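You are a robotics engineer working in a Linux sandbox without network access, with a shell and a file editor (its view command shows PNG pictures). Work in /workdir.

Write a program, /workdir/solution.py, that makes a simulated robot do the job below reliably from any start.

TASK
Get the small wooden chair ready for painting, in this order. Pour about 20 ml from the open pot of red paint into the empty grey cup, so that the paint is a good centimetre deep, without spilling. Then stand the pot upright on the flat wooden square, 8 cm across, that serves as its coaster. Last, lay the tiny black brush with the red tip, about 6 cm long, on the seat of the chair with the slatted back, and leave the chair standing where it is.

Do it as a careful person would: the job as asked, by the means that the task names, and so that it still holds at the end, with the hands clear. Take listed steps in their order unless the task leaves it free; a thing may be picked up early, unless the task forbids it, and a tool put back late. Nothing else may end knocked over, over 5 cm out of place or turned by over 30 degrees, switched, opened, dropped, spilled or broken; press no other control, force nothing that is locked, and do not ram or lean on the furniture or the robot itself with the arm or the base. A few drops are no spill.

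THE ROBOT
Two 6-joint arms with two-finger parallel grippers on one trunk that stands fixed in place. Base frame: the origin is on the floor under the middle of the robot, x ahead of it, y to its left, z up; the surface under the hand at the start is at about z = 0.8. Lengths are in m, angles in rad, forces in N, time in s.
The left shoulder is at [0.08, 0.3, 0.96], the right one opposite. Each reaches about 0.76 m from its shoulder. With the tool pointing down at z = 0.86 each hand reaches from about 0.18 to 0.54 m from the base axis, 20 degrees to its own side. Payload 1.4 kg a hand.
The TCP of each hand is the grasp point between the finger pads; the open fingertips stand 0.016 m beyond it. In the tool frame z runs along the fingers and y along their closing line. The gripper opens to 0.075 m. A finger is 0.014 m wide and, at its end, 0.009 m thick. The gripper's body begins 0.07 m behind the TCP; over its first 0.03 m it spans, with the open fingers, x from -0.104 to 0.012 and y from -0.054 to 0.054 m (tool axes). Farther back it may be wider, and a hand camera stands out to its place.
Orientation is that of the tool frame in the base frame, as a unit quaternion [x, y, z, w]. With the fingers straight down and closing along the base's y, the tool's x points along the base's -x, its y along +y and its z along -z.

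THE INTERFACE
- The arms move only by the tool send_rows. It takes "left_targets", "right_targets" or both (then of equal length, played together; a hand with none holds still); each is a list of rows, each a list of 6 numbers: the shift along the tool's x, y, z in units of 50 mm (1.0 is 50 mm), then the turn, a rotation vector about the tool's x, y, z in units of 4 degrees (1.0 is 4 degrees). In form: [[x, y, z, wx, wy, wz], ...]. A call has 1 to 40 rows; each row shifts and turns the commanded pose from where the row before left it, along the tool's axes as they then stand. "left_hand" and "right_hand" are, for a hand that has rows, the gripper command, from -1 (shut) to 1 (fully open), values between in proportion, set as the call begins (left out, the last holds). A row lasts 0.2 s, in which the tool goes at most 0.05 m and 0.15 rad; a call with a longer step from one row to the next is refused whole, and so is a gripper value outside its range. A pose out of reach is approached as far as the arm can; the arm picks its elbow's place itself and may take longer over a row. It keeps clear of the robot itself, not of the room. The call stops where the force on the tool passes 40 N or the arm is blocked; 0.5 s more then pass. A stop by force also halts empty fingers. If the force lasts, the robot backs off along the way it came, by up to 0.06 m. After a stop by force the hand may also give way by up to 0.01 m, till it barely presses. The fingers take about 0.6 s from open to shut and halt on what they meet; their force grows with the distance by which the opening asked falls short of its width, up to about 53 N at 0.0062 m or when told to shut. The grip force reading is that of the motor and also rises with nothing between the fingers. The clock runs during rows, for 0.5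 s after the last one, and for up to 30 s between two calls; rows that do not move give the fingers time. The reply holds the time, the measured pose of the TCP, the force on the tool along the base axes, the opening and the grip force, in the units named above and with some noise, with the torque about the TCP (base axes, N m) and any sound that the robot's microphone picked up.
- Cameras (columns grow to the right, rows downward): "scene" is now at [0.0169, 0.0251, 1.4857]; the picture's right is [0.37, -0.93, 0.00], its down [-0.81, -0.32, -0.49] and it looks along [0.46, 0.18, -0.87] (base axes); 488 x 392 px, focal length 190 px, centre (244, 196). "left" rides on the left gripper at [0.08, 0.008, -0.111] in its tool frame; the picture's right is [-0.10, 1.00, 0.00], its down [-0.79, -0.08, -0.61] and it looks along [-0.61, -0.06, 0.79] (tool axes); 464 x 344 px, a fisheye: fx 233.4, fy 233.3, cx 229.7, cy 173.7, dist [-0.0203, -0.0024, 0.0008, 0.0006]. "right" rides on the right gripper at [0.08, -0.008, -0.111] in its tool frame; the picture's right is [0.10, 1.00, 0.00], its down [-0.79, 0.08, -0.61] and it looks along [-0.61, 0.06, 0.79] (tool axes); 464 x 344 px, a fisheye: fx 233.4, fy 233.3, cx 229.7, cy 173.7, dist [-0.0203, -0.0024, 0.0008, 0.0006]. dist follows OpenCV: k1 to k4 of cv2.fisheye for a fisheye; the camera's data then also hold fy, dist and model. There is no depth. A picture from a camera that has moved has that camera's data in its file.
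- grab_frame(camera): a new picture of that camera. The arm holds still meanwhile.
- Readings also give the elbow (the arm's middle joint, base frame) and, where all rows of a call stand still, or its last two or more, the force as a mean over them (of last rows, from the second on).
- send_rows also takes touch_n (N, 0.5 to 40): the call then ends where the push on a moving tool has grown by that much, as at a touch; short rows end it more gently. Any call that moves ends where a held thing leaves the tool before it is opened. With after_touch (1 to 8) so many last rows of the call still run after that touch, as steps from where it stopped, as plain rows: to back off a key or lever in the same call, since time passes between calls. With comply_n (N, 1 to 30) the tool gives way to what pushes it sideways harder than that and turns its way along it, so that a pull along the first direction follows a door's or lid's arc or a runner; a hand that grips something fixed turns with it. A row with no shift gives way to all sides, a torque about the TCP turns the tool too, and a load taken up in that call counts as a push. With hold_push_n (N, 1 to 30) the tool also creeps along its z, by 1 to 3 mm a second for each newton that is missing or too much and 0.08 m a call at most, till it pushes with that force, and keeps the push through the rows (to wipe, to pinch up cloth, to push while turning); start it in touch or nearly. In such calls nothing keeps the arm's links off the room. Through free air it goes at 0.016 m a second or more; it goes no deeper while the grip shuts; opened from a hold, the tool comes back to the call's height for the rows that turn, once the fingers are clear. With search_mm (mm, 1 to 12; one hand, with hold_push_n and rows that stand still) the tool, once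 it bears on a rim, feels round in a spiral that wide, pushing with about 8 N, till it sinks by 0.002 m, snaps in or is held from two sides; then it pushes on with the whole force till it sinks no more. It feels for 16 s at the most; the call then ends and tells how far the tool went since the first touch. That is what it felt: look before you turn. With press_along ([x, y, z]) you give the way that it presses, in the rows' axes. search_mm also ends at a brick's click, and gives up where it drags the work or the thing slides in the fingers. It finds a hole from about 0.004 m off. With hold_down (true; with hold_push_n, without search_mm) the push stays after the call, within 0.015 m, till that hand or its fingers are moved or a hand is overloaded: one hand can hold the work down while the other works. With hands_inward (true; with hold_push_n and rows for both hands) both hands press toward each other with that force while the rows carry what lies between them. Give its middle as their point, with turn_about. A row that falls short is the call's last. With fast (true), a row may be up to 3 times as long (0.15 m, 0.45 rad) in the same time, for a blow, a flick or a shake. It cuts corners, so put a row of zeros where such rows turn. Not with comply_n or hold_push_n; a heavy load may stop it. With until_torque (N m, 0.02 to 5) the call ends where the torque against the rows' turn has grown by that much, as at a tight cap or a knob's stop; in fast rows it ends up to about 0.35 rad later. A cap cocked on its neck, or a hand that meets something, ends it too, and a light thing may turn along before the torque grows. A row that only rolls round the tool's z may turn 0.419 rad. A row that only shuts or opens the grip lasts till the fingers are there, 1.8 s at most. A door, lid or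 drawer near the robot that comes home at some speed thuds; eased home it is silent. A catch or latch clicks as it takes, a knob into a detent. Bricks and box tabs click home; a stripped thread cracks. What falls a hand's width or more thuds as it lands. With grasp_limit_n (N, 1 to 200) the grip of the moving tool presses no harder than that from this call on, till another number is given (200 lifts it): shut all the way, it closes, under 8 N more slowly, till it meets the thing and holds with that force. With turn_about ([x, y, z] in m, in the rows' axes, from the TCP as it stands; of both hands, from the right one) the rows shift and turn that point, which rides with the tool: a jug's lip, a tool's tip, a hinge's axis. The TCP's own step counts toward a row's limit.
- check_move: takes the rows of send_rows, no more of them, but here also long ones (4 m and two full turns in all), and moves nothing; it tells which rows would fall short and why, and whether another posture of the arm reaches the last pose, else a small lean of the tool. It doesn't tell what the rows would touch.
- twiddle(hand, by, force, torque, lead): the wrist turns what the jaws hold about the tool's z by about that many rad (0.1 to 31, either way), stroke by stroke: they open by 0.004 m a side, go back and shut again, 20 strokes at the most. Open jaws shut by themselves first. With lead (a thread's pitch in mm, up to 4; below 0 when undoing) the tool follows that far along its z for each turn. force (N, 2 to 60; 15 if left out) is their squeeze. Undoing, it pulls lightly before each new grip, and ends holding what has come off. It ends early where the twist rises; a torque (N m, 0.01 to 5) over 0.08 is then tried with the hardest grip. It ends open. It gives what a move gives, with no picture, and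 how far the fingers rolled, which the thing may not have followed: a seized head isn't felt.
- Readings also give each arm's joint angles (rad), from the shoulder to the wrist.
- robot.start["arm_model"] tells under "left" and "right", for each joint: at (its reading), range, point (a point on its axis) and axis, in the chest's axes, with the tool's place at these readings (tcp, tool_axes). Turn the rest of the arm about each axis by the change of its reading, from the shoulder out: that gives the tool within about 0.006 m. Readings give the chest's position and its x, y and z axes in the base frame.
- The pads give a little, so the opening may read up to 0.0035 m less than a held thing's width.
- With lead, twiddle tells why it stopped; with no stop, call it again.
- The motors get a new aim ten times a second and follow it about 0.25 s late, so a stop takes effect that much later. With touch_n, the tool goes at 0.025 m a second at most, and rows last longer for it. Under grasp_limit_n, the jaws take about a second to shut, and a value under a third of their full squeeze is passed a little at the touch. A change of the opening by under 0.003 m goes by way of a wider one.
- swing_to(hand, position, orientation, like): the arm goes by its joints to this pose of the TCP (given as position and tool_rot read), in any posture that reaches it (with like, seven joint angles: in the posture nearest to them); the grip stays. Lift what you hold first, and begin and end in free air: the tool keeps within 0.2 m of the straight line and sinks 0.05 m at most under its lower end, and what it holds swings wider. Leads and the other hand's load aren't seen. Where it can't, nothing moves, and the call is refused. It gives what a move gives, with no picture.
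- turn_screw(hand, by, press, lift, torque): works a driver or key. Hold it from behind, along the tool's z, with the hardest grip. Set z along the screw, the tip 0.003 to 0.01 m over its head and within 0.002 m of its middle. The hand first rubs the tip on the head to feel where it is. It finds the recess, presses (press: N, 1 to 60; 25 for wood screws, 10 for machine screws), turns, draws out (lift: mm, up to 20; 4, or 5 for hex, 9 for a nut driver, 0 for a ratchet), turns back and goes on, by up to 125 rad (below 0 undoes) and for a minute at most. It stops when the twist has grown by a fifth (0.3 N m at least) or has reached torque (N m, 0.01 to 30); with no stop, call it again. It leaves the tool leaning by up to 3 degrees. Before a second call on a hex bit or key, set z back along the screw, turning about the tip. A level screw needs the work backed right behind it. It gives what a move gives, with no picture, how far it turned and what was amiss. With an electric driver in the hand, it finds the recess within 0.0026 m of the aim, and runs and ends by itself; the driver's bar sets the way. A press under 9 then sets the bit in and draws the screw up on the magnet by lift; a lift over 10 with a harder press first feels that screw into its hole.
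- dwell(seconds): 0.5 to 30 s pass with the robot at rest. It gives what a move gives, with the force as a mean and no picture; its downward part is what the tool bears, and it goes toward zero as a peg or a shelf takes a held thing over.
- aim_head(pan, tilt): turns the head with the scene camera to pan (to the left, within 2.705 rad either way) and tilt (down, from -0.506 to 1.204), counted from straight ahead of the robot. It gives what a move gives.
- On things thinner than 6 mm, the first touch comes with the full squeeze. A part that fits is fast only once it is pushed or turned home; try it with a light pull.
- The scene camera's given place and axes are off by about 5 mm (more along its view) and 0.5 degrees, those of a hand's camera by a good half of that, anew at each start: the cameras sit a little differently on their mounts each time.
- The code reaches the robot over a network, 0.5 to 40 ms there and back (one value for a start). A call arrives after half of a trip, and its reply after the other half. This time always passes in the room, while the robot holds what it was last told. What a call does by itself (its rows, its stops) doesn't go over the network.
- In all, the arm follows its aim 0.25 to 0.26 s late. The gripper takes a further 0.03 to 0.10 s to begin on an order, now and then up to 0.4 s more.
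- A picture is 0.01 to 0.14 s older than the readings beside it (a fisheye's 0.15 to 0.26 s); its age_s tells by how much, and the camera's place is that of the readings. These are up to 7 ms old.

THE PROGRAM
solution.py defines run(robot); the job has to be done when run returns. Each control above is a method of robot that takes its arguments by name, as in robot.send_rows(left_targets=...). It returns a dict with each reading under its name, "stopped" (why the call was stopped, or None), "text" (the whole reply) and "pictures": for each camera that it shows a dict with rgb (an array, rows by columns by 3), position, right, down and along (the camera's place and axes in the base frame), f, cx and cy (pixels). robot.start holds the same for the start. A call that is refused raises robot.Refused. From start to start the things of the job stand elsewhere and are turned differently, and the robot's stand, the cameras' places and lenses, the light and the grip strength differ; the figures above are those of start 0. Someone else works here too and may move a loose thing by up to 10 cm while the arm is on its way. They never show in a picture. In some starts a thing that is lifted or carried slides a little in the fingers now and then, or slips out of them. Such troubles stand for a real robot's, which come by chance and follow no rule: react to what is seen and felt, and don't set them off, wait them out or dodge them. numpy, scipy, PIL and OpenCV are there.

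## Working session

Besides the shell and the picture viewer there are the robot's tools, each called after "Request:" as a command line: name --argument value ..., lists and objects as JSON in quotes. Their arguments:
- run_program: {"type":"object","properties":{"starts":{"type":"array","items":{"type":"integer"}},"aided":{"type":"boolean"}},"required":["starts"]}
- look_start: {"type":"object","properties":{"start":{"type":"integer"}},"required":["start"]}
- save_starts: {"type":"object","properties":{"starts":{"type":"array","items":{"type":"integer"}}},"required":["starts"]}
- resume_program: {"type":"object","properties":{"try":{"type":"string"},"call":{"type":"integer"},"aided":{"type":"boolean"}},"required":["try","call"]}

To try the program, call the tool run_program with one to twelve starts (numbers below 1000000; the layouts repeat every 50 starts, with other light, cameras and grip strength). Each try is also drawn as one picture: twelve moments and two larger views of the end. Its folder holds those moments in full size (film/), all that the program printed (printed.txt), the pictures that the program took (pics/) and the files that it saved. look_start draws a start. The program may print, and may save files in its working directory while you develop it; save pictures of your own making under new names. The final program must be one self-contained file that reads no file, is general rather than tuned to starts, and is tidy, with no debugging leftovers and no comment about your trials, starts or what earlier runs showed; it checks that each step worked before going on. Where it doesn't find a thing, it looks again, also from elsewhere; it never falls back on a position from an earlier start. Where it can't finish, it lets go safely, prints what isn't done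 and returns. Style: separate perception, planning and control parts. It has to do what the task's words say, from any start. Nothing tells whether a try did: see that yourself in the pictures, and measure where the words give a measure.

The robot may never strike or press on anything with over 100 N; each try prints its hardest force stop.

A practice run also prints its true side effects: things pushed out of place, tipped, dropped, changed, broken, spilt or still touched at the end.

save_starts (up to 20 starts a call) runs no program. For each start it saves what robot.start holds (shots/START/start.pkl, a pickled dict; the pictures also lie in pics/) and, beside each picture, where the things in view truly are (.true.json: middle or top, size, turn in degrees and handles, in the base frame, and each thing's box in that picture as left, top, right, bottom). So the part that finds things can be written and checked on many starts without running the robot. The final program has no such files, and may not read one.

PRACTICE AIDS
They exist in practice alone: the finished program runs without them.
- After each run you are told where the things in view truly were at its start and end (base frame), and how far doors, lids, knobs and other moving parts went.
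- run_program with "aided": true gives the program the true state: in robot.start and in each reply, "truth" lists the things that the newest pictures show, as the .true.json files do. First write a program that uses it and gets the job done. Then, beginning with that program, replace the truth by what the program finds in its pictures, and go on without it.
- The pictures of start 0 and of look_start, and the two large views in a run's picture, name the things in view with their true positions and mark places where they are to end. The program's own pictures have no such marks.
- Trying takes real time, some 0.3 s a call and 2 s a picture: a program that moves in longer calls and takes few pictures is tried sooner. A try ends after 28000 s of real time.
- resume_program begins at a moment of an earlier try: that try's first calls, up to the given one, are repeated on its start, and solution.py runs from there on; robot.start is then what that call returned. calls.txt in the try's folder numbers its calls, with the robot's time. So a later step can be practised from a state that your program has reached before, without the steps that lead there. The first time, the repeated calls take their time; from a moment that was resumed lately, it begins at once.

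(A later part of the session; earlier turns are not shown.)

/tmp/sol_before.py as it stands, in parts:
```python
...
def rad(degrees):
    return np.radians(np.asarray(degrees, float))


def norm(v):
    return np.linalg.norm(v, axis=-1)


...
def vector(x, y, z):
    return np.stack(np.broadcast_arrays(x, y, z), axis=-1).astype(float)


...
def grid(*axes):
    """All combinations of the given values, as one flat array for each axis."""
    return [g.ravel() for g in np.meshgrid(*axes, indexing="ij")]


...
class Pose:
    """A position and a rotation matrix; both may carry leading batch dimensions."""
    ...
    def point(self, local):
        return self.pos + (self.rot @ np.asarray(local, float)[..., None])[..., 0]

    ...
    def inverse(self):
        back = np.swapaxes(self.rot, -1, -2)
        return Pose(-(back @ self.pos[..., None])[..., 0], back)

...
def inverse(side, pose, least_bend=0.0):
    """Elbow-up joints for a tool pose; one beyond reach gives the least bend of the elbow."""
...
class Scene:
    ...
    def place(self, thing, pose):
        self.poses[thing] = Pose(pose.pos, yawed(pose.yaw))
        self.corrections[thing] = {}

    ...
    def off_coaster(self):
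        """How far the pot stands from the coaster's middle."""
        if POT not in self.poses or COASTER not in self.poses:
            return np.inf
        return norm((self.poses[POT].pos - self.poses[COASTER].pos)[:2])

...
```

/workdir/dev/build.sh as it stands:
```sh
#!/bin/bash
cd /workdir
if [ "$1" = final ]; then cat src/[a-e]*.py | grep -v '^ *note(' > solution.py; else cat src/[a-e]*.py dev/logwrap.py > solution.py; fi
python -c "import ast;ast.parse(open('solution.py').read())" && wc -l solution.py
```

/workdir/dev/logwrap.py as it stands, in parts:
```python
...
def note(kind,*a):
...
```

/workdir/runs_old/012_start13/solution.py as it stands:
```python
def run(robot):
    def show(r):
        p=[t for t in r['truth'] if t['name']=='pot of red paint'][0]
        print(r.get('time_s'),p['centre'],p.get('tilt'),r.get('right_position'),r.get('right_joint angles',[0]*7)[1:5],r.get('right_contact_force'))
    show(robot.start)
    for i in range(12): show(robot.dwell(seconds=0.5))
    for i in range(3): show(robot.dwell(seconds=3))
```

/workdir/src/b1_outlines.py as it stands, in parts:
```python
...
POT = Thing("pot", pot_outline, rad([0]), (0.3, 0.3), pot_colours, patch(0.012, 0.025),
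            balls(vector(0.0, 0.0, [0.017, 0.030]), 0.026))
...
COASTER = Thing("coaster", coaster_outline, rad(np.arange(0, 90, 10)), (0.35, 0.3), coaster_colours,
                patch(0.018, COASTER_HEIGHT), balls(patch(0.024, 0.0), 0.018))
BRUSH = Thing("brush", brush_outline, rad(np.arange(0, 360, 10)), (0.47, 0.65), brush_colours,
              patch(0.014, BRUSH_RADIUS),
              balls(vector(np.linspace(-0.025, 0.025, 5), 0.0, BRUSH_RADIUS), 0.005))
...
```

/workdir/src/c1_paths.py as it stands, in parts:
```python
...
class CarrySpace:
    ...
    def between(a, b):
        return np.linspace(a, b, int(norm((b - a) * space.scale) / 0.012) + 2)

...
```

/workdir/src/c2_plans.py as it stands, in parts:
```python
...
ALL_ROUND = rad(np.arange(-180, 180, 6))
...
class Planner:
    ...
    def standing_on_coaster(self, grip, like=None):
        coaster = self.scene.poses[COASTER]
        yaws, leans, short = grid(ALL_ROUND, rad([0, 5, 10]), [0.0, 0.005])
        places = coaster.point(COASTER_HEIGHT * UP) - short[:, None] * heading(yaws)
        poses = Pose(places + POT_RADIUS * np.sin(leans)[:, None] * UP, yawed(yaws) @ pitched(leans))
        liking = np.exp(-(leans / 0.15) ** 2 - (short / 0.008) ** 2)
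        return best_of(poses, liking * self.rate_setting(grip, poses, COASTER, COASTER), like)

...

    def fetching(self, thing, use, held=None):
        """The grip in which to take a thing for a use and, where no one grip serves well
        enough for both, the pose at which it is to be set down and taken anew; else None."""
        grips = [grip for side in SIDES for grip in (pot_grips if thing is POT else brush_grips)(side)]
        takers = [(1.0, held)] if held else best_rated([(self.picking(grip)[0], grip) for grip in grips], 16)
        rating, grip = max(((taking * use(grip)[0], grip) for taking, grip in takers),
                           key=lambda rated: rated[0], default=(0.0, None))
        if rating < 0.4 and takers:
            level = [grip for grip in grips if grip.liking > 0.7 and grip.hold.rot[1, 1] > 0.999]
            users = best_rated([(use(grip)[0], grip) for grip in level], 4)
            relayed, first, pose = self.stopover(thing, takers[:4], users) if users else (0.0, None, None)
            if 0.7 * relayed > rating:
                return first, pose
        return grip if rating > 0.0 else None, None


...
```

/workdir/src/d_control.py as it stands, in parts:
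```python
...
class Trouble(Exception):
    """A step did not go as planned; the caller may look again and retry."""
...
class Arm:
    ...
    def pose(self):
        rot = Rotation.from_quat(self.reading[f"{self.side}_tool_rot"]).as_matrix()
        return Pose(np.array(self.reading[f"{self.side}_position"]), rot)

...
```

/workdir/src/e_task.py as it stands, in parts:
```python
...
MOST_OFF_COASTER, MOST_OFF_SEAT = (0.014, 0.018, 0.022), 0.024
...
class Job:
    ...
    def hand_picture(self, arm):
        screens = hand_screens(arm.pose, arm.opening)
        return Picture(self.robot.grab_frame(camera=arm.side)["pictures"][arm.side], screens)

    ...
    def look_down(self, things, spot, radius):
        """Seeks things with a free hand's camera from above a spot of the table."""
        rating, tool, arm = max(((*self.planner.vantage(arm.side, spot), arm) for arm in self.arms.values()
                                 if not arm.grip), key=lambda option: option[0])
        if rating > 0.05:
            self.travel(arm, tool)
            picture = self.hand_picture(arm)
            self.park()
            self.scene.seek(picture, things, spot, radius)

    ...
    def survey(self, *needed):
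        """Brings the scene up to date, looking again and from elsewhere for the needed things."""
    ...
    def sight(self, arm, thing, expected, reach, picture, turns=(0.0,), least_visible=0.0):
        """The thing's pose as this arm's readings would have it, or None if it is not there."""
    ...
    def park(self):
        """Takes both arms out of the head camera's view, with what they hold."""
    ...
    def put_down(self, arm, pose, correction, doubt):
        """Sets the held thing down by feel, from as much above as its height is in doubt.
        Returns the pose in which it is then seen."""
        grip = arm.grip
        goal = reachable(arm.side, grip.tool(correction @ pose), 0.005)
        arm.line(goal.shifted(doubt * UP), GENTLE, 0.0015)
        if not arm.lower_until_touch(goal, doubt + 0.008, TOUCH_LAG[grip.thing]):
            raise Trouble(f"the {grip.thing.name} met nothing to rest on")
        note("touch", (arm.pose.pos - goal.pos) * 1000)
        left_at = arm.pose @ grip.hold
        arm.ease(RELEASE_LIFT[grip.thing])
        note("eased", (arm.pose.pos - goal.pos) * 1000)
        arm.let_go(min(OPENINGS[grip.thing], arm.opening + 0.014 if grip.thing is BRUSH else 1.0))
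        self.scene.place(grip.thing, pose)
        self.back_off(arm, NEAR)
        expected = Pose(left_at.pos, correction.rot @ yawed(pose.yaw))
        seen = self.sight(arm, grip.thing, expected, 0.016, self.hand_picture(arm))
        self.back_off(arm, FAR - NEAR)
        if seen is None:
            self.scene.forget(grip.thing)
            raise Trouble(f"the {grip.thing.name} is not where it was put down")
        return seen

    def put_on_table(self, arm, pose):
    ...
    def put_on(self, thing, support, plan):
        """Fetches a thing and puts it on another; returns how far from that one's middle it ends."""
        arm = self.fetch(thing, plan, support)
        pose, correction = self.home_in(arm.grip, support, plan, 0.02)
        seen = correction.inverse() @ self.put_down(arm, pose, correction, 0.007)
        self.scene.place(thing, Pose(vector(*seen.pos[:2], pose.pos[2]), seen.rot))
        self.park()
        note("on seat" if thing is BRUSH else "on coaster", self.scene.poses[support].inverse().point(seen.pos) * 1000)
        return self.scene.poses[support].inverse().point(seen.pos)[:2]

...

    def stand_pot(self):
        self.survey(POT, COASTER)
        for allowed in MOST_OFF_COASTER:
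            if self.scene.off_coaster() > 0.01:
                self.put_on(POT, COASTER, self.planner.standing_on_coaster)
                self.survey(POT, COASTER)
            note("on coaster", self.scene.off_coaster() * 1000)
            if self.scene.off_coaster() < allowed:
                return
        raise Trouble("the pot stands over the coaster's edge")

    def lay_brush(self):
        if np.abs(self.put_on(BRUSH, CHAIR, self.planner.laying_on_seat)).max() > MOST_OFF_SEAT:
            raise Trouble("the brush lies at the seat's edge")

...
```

```bash
cd /workdir && cat > dev/y.py <<'E'
from dev.ed import *
sub('e_task.py','''        Returns the pose in which it is then seen."""''','''        Returns the pose in which it is then seen, and the picture that shows it."""''')
sub('e_task.py','''        seen = self.sight(arm, grip.thing, expected, 0.016, self.hand_picture(arm))
''','''        picture = self.hand_picture(arm)
        seen = self.sight(arm, grip.thing, expected, 0.016, picture)
''')
sub('e_task.py','''            raise Trouble(f"the {grip.thing.name} is not where it was put down")
        return seen
''','''            raise Trouble(f"the {grip.thing.name} is not where it was put down")
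        return seen, picture
''')
between('e_task.py','        seen = correction.inverse() @ self.put_down','    def fetch','''        seen, picture = self.put_down(arm, pose, correction, 0.007)
        planned = correction.inverse() @ seen
        self.scene.place(thing, Pose(vector(*planned.pos[:2], pose.pos[2]), planned.rot))
        expected = correction @ self.scene.poses[support]
        under = self.sight(arm, support, expected, 0.016, picture) or expected
        self.park()
        note("on seat" if thing is BRUSH else "on coaster", under.inverse().point(seen.pos) * 1000)
        return under.inverse().point(seen.pos)[:2]

''')
between('e_task.py','    def stand_pot','    def lay_brush','''    def stand_pot(self):
        self.survey(POT, COASTER)
        if self.scene.off_coaster() < 0.01:
            return
        for allowed in MOST_OFF_COASTER:
            if norm(self.put_on(POT, COASTER, self.planner.standing_on_coaster)) < allowed:
                return
        raise Trouble("the pot stands over the coaster's edge")

''')
sub('c2_plans.py','''        coaster = self.scene.poses[COASTER]
        yaws, leans, short = grid(ALL_ROUND, rad([0, 5, 10]), [0.0, 0.005])
''','''        """The pot creeps away from the arm as it is set down, so the aim is a little short."""
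        coaster = self.scene.poses[COASTER]
        yaws, leans, short = grid(ALL_ROUND, rad([0, 5, 10]), [0.003, 0.007])
''')
sub('c2_plans.py','liking = np.exp(-(leans / 0.15) ** 2 - (short / 0.008) ** 2)','liking = np.exp(-(leans / 0.15) ** 2 - ((short - 0.003) / 0.0065) ** 2)')
E
python -m dev.y && dev/build.sh
```

```text
2069 solution.py
```

Request:
run_program --starts '[20,21,22,23,24,25]'

```text
start 20: the program ran to its end; ended at 436 s after 192 calls; force stops 0; side effects: none; picture: runs/026_start20/film.png
truly, at the start (base frame, m): pot of red paint middle [0.575, -0.003, 0.823], turned 163.0 degrees; paint mixing cup middle [0.562, 0.176, 0.823], turned 20.0 degrees; seat blank middle [0.574, -0.27, 0.804], turned 136.0 degrees; stubby brush middle [0.451, 0.098, 0.802], turned -74.0 degrees; small wooden chair middle [0.537, 0.421, 0.885], turned 133.0 degrees; rinsing glass middle [0.665, 0.355, 0.846], turned 180.0 degrees; lid of the green paint middle [0.67, 0.245, 0.845], turned 180.0 degrees; pot of green paint middle [0.67, 0.245, 0.823], turned 180.0 degrees; lid of the red paint middle [0.7, 0.15, 0.806], turned -180.0 degrees; model table middle [0.71, 0.475, 0.85], turned 172.0 degrees; lid of the blue paint middle [0.75, 0.245, 0.845], turned 180.0 degrees; pot of blue paint middle [0.75, 0.245, 0.823], turned 180.0 degrees; red art brush middle [0.825, 0.315, 0.805], turned 3.0 degrees
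truly, at the end (base frame, m): pot of red paint middle [0.58, -0.27, 0.832], turned 59.0 degrees; paint mixing cup middle [0.562, 0.176, 0.823], turned 20.0 degrees; seat blank middle [0.574, -0.27, 0.804], turned 136.0 degrees; stubby brush middle [0.526, 0.413, 0.873], turned -29.0 degrees; small wooden chair middle [0.537, 0.421, 0.885], turned 133.0 degrees
truly, parts that move: teach arm fore link turns from 0 (shut) to 100 (open) degrees: 0 at the start, 0 to 0 on the way, 0 at the end; teach arm hand turns from 0 (shut) to 110 (open) degrees: 0 at the start, 0 to 0 on the way, 0 at the end; teach arm upper link turns from 0 (shut) to 60 (open) degrees: -0 at the start, -0 to -0 on the way, -0 at the end; teach arm swivel turns from 0 (shut) to -45 (open) degrees: -0 at the start, -0 to -0 on the way, -0 at the end

start 21: the program ran to its end; ended at 432 s after 173 calls; force stops 0; side effects: none; picture: runs/026_start21/film.png
truly, at the start (base frame, m): pot of red paint middle [0.438, 0.01, 0.823], turned 164.0 degrees; paint mixing cup middle [0.428, 0.153, 0.823], turned -130.0 degrees; seat blank middle [0.629, 0.013, 0.804], turned -49.0 degrees; stubby brush middle [0.462, 0.238, 0.802], turned -156.0 degrees; small wooden chair middle [0.562, 0.234, 0.885], turned 147.0 degrees; lid of the green paint middle [0.67, 0.295, 0.845], turned 180.0 degrees; pot of green paint middle [0.67, 0.295, 0.823], turned 180.0 degrees; rinsing glass middle [0.665, 0.405, 0.846], turned 180.0 degrees; lid of the red paint middle [0.7, 0.2, 0.806], turned -180.0 degrees; lid of the blue paint middle [0.75, 0.295, 0.845], turned 180.0 degrees; pot of blue paint middle [0.75, 0.295, 0.823], turned 180.0 degrees; model table middle [0.71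, 0.525, 0.85], turned 172.0 degrees
truly, at the end (base frame, m): pot of red paint middle [0.63, 0.011, 0.832], turned 51.0 degrees; paint mixing cup middle [0.428, 0.153, 0.823], turned -130.0 degrees; seat blank middle [0.629, 0.013, 0.804], turned -49.0 degrees; stubby brush middle [0.551, 0.223, 0.873], turned 177.0 degrees; small wooden chair middle [0.564, 0.234, 0.885], turned 147.0 degrees
truly, parts that move: teach arm fore link turns from 0 (shut) to 100 (open) degrees: 0 at the start, 0 to 0 on the way, 0 at the end; teach arm hand turns from 0 (shut) to 110 (open) degrees: 0 at the start, 0 to 0 on the way, 0 at the end; teach arm upper link turns from 0 (shut) to 60 (open) degrees: -0 at the start, -0 to -0 on the way, -0 at the end; teach arm swivel turns from 0 (shut) to -45 (open) degrees: -0 at the start, -0 to -0 on the way, -0 at the end
[22] Trying again: the left arm stopped: stopped in row 8 (left hand): the held thing left the tool; the commanded pose is now the measured one.

start 22: the program ran to its end; ended at 463 s after 184 calls; force stops 0; side effects: none; picture: runs/026_start22/film.png
truly, at the start (base frame, m): pot of red paint middle [0.454, -0.059, 0.823], turned 43.0 degrees; paint mixing cup middle [0.601, 0.107, 0.823], turned 127.0 degrees; seat blank middle [0.662, -0.238, 0.804], turned 82.0 degrees; stubby brush middle [0.461, 0.041, 0.802], turned -148.0 degrees; small wooden chair middle [0.584, 0.287, 0.885], turned -57.0 degrees; rinsing glass middle [0.715, 0.305, 0.846], turned 180.0 degrees; lid of the green paint middle [0.72, 0.195, 0.845], turned 180.0 degrees; pot of green paint middle [0.72, 0.195, 0.823], turned 180.0 degrees; model table middle [0.76, 0.425, 0.85], turned 172.0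 degrees; lid of the red paint middle [0.75, 0.1, 0.806], turned -180.0 degrees; lid of the blue paint middle [0.8, 0.195, 0.845], turned 180.0 degrees; pot of blue paint middle [0.8, 0.195, 0.823], turned 180.0 degrees
truly, at the end (base frame, m): pot of red paint middle [0.672, -0.235, 0.832], turned 3.0 degrees; paint mixing cup middle [0.601, 0.107, 0.823], turned 127.0 degrees; seat blank middle [0.664, -0.238, 0.804], turned 82.0 degrees; stubby brush middle [0.589, 0.296, 0.873], turned 143.0 degrees; small wooden chair middle [0.584, 0.287, 0.885], turned -56.0 degrees
truly, parts that move: teach arm upper link turns from 0 (shut) to 60 (open) degrees: -0 at the start, -0 to -0 on the way, -0 at the end; teach arm hand turns from 0 (shut) to 110 (open) degrees: 0 at the start, 0 to 0 on the way, 0 at the end; teach arm fore link turns from 0 (shut) to 100 (open) degrees: 0 at the start, 0 to 0 on the way, 0 at the end

start 23: the program ran to its end; ended at 464 s after 193 calls; force stops 0; side effects: none; picture: runs/026_start23/film.png
truly, at the start (base frame, m): pot of red paint middle [0.574, -0.013, 0.823], turned 130.0 degrees; paint mixing cup middle [0.515, 0.138, 0.823], turned -149.0 degrees; seat blank middle [0.645, -0.201, 0.804], turned 129.0 degrees; stubby brush middle [0.431, 0.125, 0.802], turned -54.0 degrees; small wooden chair middle [0.497, 0.253, 0.885], turned 80.0 degrees; rinsing glass middle [0.715, 0.355, 0.846], turned 180.0 degrees; lid of the green paint middle [0.72, 0.245, 0.845], turned 180.0 degrees; pot of green paint middle [0.72, 0.245, 0.823], turned 180.0 degrees; lid of the red paint middle [0.75, 0.15, 0.806], turned -180.0 degrees; model table middle [0.76, 0.475, 0.85], turned 172.0 degrees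; lid of the blue paint middle [0.8, 0.245, 0.845], turned 180.0 degrees; pot of blue paint middle [0.8, 0.245, 0.823], turned 180.0 degrees
truly, at the end (base frame, m): pot of red paint middle [0.644, -0.198, 0.832], turned -92.0 degrees; paint mixing cup middle [0.515, 0.138, 0.823], turned -149.0 degrees; seat blank middle [0.645, -0.201, 0.804], turned 128.0 degrees; stubby brush middle [0.475, 0.255, 0.873], turned 62.0 degrees; small wooden chair middle [0.495, 0.252, 0.885], turned 79.0 degrees
truly, parts that move: teach arm fore link turns from 0 (shut) to 100 (open) degrees: 0 at the start, 0 to 0 on the way, 0 at the end
[101] Trying again: there is no way to bring the pot to the coaster.

start 24: the program ran to its end; ended at 313 s after 116 calls; force stops 0; side effects: none; picture: runs/026_start24/film.png
truly, at the start (base frame, m): pot of red paint middle [0.483, -0.088, 0.823], turned -42.0 degrees; paint mixing cup middle [0.547, 0.056, 0.823], turned 17.0 degrees; seat blank middle [0.6, -0.212, 0.804], turned 112.0 degrees; stubby brush middle [0.45, 0.056, 0.802], turned 150.0 degrees; small wooden chair middle [0.49, 0.279, 0.885], turned -129.0 degrees; rinsing glass middle [0.715, 0.305, 0.846], turned 180.0 degrees; lid of the green paint middle [0.72, 0.195, 0.845], turned 180.0 degrees; pot of green paint middle [0.72, 0.195, 0.823], turned 180.0 degrees
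truly, at the end (base frame, m): pot of red paint middle [0.6, -0.212, 0.832], turned -149.0 degrees; paint mixing cup middle [0.547, 0.056, 0.823], turned 17.0 degrees; seat blank middle [0.601, -0.212, 0.804], turned 112.0 degrees; stubby brush middle [0.503, 0.268, 0.873], turned -159.0 degrees; small wooden chair middle [0.492, 0.278, 0.885], turned -129.0 degrees
truly, parts that move: teach arm hand turns from 0 (shut) to 110 (open) degrees: 0 at the start, 0 to 0 on the way, 0 at the end; teach arm fore link turns from 0 (shut) to 100 (open) degrees: 0 at the start, 0 to 0 on the way, 0 at the end

start 25: the program ran to its end; ended at 428 s after 189 calls; force stops 0; side effects: none; picture: runs/026_start25/film.png
truly, at the start (base frame, m): pot of red paint middle [0.517, -0.068, 0.823], turned -160.0 degrees; paint mixing cup middle [0.478, 0.027, 0.823], turned -6.0 degrees; seat blank middle [0.598, -0.22, 0.804], turned -12.0 degrees; stubby brush middle [0.43, 0.101, 0.802], turned -65.0 degrees; small wooden chair middle [0.584, 0.343, 0.885], turned -139.0 degrees; rinsing glass middle [0.715, 0.355, 0.846], turned 180.0 degrees; lid of the green paint middle [0.72, 0.245, 0.845], turned 180.0 degrees; pot of green paint middle [0.72, 0.245, 0.823], turned 180.0 degrees; lid of the red paint middle [0.75, 0.15, 0.806], turned -180.0 degrees; model table middle [0.76, 0.475, 0.85], turned 172.0 degrees; lid of the blue paint middle [0.8, 0.245, 0.845], turned 180.0 degrees; pot of blue paint middle [0.8, 0.245, 0.823], turned 180.0 degrees
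truly, at the end (base frame, m): pot of red paint middle [0.603, -0.218, 0.832], turned -143.0 degrees; paint mixing cup middle [0.478, 0.027, 0.823], turned -6.0 degrees; seat blank middle [0.598, -0.22, 0.804], turned -12.0 degrees; stubby brush middle [0.605, 0.327, 0.873], turned 59.0 degrees; small wooden chair middle [0.584, 0.343, 0.885], turned -139.0 degrees
```

```bash
cd /workdir; python -m dev.sum 026 | cut -c1-700; cat dev/pv.py; ls runs/026_start20 runs/026_start20/film | head -40; sed -n '/\[9[0-9]\] Done/,/\[110\]/p' runs/026_start23/notes.txt | cut -c1-150; grep -m2 scene runs/026_start23/notes.txt
```

```text
== 026_start20 [10] pot right p36 l0 stop [0.41,0.,0.8] | [36] touch [2.3,2.2,-0.3] | [44] pot left p5 l0 | [77] depth 52.7 13.1 12.7 | [92] depth 59.8 20. 19.9 | [96] pot left p5 l0 stop [0.41,0.21,0.8] | [111] touch [-0.5,1.3,4.7] | [119] pot right p44 l0 | [144] touch [4.4,0.6,1.4] | [151] on coaster [4.3,3.4,9.4] | [152] brush left p10 l0 | [185] touch [1.7,0.1,-0.9] | [192] on seat [5.9,-2.8,72.5] | cpu 71
== 026_start21 [10] pot left p5 l0 | [22] Trying again: the left arm stopped: stopped in row 8 (left hand): the held thing left the tool; the commanded pose is now the measured one. | [26] pot left p5 l0 | [29] sight cup NONE w74.9 | [59] depth 53. 10.4 6.9 | [76] depth 63.5 23.3 23.3 | [80] pot left p3 l0 stop [0.38,0.3,0.8] | [96] touch [-0.5,-0.8,1.1] | [104] pot left p44 l0 | [131] touch [4.1,-1.6,-1.8] | [138] on coaster [1.6,-0.7,9.5] | [139] brush left p30 l0 | [166] touch [1.2,-0.3,3.6] | [173] on seat [7.4,-3.9,69.6] | cpu 75
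== 026_start22 [10] pot right p30 l0 stop [0.44,0.12,0.8] | [35] touch [1.1,2.2,3.5] | [43] pot left p10 l0 | [74] depth 52. 12.2 11.5 | [89] depth 60.4 22.2 25.2 | [93] pot left p10 l-0 stop [0.47,0.21,0.8] | [106] touch [0.7,0.6,5.7] | [114] pot right p50 l0 | [139] touch [2.6,0.4,0.9] | [146] on coaster [4.2,-6.9,9.7] | [147] brush left p40 l0 | [165] sight cup NONE w3.4 | [177] touch [0.7,-0.2,-0.8] | [184] on seat [2.2,1.,68.] | cpu 102
== 026_start23 [10] pot right p44 l0 stop [0.47,0.03,0.8] | [35] touch [4.2,3.,9.2] | [43] pot left p5 l0 | [76] depth 51.4 13. 14.9 | [91] depth 58.5 19.8 21.2 | [101] Trying again: there is no way to bring the pot to the coaster. | [103] pot left p5 l0 stop [0.47,0.03,0.8] | [117] touch [0.4,0.3,5.5] | [125] pot right p44 l0 | [137] hold pot NONE w42.9 | [150] touch [3.9,0.4,-2.7] | [157] on coaster [5.1,-1.3,5.9] | [158] brush left p10 l0 | [186] touch [0.5,0.2,3.3] | [193] on seat [11.9,3.5,72.1] | cpu 80
== 026_start24 [10] pot right p10 l0 | [41] depth 52.3 13.1 13.7 | [56] depth 59.5 20.5 21.7 | [60] pot right p10 l0 | [73] touch [1.3,0.8,0.6] | [82] on coaster [0.5,1.,9.3] | [83] brush left p10 l0 | [109] touch [1.2,-0.4,4.4] | [116] on seat [7.3,1.7,68.6] | cpu 52
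== 026_start25 [10] pot right p36 l0 stop [0.47,-0.12,0.8] | [34] touch [2.9,1.5,9.7] | [42] pot right p5 l0 | [73] depth 52.5 13. 12.9 | [88] depth 59.5 20.4 21.4 | [92] pot right p5 l-0 stop [0.47,-0.21,0.8] | [110] touch [-1.3,0.2,-1.4] | [118] pot right p36 l0 | [143] touch [5.4,0.3,-0.] | [150] on coaster [4.5,1.9,9.7] | [151] brush left p40 l0 | [181] touch [3.7,0.9,1.7] | [189] on seat [16.5,8.6,70.5] | cpu 67
from dev.view import *
tiles=[];lab=[]
for name in sys.argv[1].split(','):
    R=Run(name); T=[(j,a[0]) for j,k,a in R.N if k=='tilt' and a[0][0]>float(sys.argv[2])][-4:]; G=[j for j,k,a in R.N if k=='depth']
    for j,t in T: tiles.append(R.tile(j,62,210,marks=False)); lab.append(f"{name[-2:]} {j} {t[1]:.0f}/{R.truth(j,'pot').get('tilt') if 'truth' in R.L[0][2] else ''}")
    for j in (G[0],G[-1]): tiles.append(R.tile(j,62,210,marks=False)); lab.append(f'{j}')
    while len(tiles)%6: tiles.append(tiles[-1]*0); lab.append('')
sheet(tiles,6,'pics/a.png',labels=lab)
runs/026_start20:
calls.txt
film
film.png
log.pkl
notes.pkl
notes.txt
pics
printed.txt
solution.py

runs/026_start20/film:
00_0s.png
01_35s.png
02_65s.png
03_86s.png
04_108s.png
05_139s.png
06_180s.png
07_238s.png
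08_269s.png
09_300s.png
10_367s.png
11_436s.png
[93] Done: pouring the paint.
[94] scene cup[527.,148.,-5.] coaster[654.,-196.,-51.] brush[440.,132.,-55.] chair[497.,268.,171.]
[95] scene cup[527.,148.,-5.] coaster[654.,-196.,-51.] brush[440.,132.,-55.] chair[497.,268.,171.]
[96] travel 45. 4. 52.9 47.3 82.9
[97] travel 45. 4. 102.1 102.1 166.5
[100] travel 45. 4. 166.2 102.6 102.6
[101] Trying again: there is no way to bring the pot to the coaster.
[102] scene cup[527.,148.,-5.] brush[440.,132.,-55.] chair[497.,268.,171.] coaster[654.,-196.,38.]
[103] scene cup[527.,148.,-5.] brush[440.,132.,-55.] chair[497.,268.,171.] coaster[654.,-196.,38.]
[103] fetch pot left pitch 5 lean 0 stop [0.47,0.03,0.8]
[103] travel 45. 4. 79.7 60.7 60.7
[117] touch [0.4,0.3,5.5]
[118] eased [0.7,1.1,5.8]
[121] sight pot 0.56 vis 1.00 d[-0.7,0.2,-3.5] r[0.2,0.6,-0.] w75.0
[123] travel 45. 4. 122.6 45.4 79.2
[125] scene cup[527.,148.,-5.] brush[440.,132.,-55.] chair[497.,268.,171.] coaster[654.,-196.,38.] pot[478.,32.,-132.]
[125] fetch pot right pitch 44 lean 0 stop None
[126] plan 1.
[126] travel 45. 4. 101.5 70.7 70.7
[128] sight pot 0.55 vis 1.00 d[-8.7,1.1,9.8] r[0.7,-0.3,-0.] w75.4
[128] sight cup 0.58 vis 0.89 d[5.6,5.8,-1.7] r[0.9,-0.4,0.] w75.4
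[128] plan 1.
[128] travel 45. 4. 59.3 23.9 23.9
[130] sight pot 0.57 vis 1.00 d[-1.3,-1.4,-0.5] r[0.2,-0.1,-0.] w75.4
[132] sight pot 0.49 vis 1.00 d[-0.9,-0.7,0.2] r[0.2,-0.1,-0.] w75.4
[137] hold pot NONE w42.9
[137] plan 1.
[137] travel 45. 4. 29. 29. 56.2
[139] hold pot 0.63 vis 0.93 d[4.8,-4.1,-20.6] r[-0.7,-0.2,0.] w42.9
[139] sight coaster 0.57 vis 0.59 d[-0.1,-10.3,4.3] r[-0.6,-1.2,0.5] w42.9
[139] plan 1.
[139] travel 45. 4. 40.4 24.2 24.2
[141] hold pot 0.69 vis 0.92 d[1.3,0.8,-1.1] r[-0.2,0.8,-0.] w42.9
[141] sight coaster 0.79 vis 0.71 d[-11.6,1.4,5.4] r[-1.6,-0.1,-0.9] w42.9
[143] hold pot 0.71 vis 0.92 d[0.1,-0.6,-0.1] r[-0.1,-0.1,0.] w42.9
[143] sight coaster 0.77 vis 0.71 d[-2.8,2.9,0.5] r[-0.5,-0.,-0.4] w42.9
[150] touch [3.9,0.4,-2.7]
[151] eased [6.1,0.5,-2.4]
[154] sight pot 0.64 vis 1.00 d[2.9,1.3,1.4] r[2.4,0.3,0.] w75.1
[155] sight coaster 0.81 vis 0.73 d[0.1,0.7,1.8] r[-0.3,-0.2,-0.4] w75.1
[156] travel 45. 4. 142.9 104.8 104.8
[157] on coaster [5.1,-1.3,5.9]
[157] Done: standing the pot on its coaster.
[158] scene cup[532.,153.,-5.] brush[440.,132.,-55.] chair[497.,268.,171.] coaster[654.,-196.,38.] pot[654.,-196.,12.]
[158] fetch brush left pitch 10 lean 0 stop None
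[159] plan 0.9
[159] travel 45. 4. 78.5 51.9 79.3
[161] sight brush 0.99 vis 1.00 d[-11.3,-8.1,-2.4] r[0.2,0.2,1.2] w24.0
[161] sight cup 0.66 vis 0.91 d[-6.3,-11.4,-4.8] r[1.7,0.1,-0.] w24.0
[161] sight chair 0.61 vis 0.79 d[3.3,-5.5,-0.8] r[0.3,0.5,-1.2] w24.0
[161] plan 0.8
[161] travel 45. 4. 70.8 42.6 42.6
[163] sight brush 0.99 vis 1.00 d[0.4,0.8,-0.8] r[-0.,-0.,0.4] w24.0
[165] sight brush 0.98 vis 1.00 d[0.1,-0.5,0.5] r[-0.1,-0.1,-0.1] w24.0
[174] plan 0.5
[174] travel 45. 4. 46.3 45.1 53.6
[177] sight chair 0.64 vis 0.98 d[-9.7,-4.2,-6.1] r[0.7,2.,1.1] w3.7
[177] sight cup 0.82 vis 0.62 d[-1.8,-0.9,3.1] r[-0.1,-0.6,-0.] w3.7
[177] plan 0.5
[177] travel 45. 4. 59.7 40.3 40.3
[179] sight chair 0.61 vis 0.88 d[-1.,-3.1,1.5] r[-0.2,0.7,-0.] w3.7
[181] sight chair 0.61 vis 0.79 d[-0.2,-0.1,1.] r[0.1,-0.6,-0.] w3.7
[186] touch [0.5,0.2,3.3]
[187] eased [0.6,0.1,4.3]
[190] sight brush 0.73 vis 1.00 d[-3.6,-4.,-0.7] r[0.,0.,4.] w17.7
[191] sight chair 0.66 vis 0.83 d[-2.1,-0.9,0.6] r[-0.2,-0.1,-2.] w17.7
[192] travel 45. 4. 73.6 73.6 88.4
[193] on seat [11.9,3.5,72.1]
[193] Done: laying the brush on the chair.
cpu 80
[6] scene pot[585.,-8.,2.] cup[525.,143.,-5.] coaster[654.,-196.,-51.] brush[440.,132.,-55.] chair[500.,259.,168.]
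[10] scene pot[585.,-8.,2.] cup[525.,143.,-5.] coaster[654.,-196.,-51.] brush[440.,132.,-55.] chair[500.,259.,170.]
```

```bash
cd /workdir; ls; ls runs | tail -12; wc -l src/*.py; cat dev/build.sh; python -m dev.pv 026_start20,026_start21,026_start22 46
```

```text
dev
pics
runs
runs_old
shots
solution.py
src
start0
024_start51
024_start63
025_start56
025_start58
025_start61
025_start66
026_start20
026_start21
026_start22
026_start23
026_start24
026_start25
  304 src/a_geometry.py
  290 src/b1_outlines.py
  264 src/b2_fit.py
   98 src/b3_scene.py
  221 src/c1_paths.py
  242 src/c2_plans.py
  170 src/d_control.py
  435 src/e_task.py
 2024 total
#!/bin/bash
cd /workdir
if [ "$1" = final ]; then cat src/[a-e]*.py | grep -v '^ *note(' > solution.py; else cat src/[a-e]*.py dev/logwrap.py > solution.py; fi
python -c "import ast;ast.parse(open('solution.py').read())" && wc -l solution.py
```

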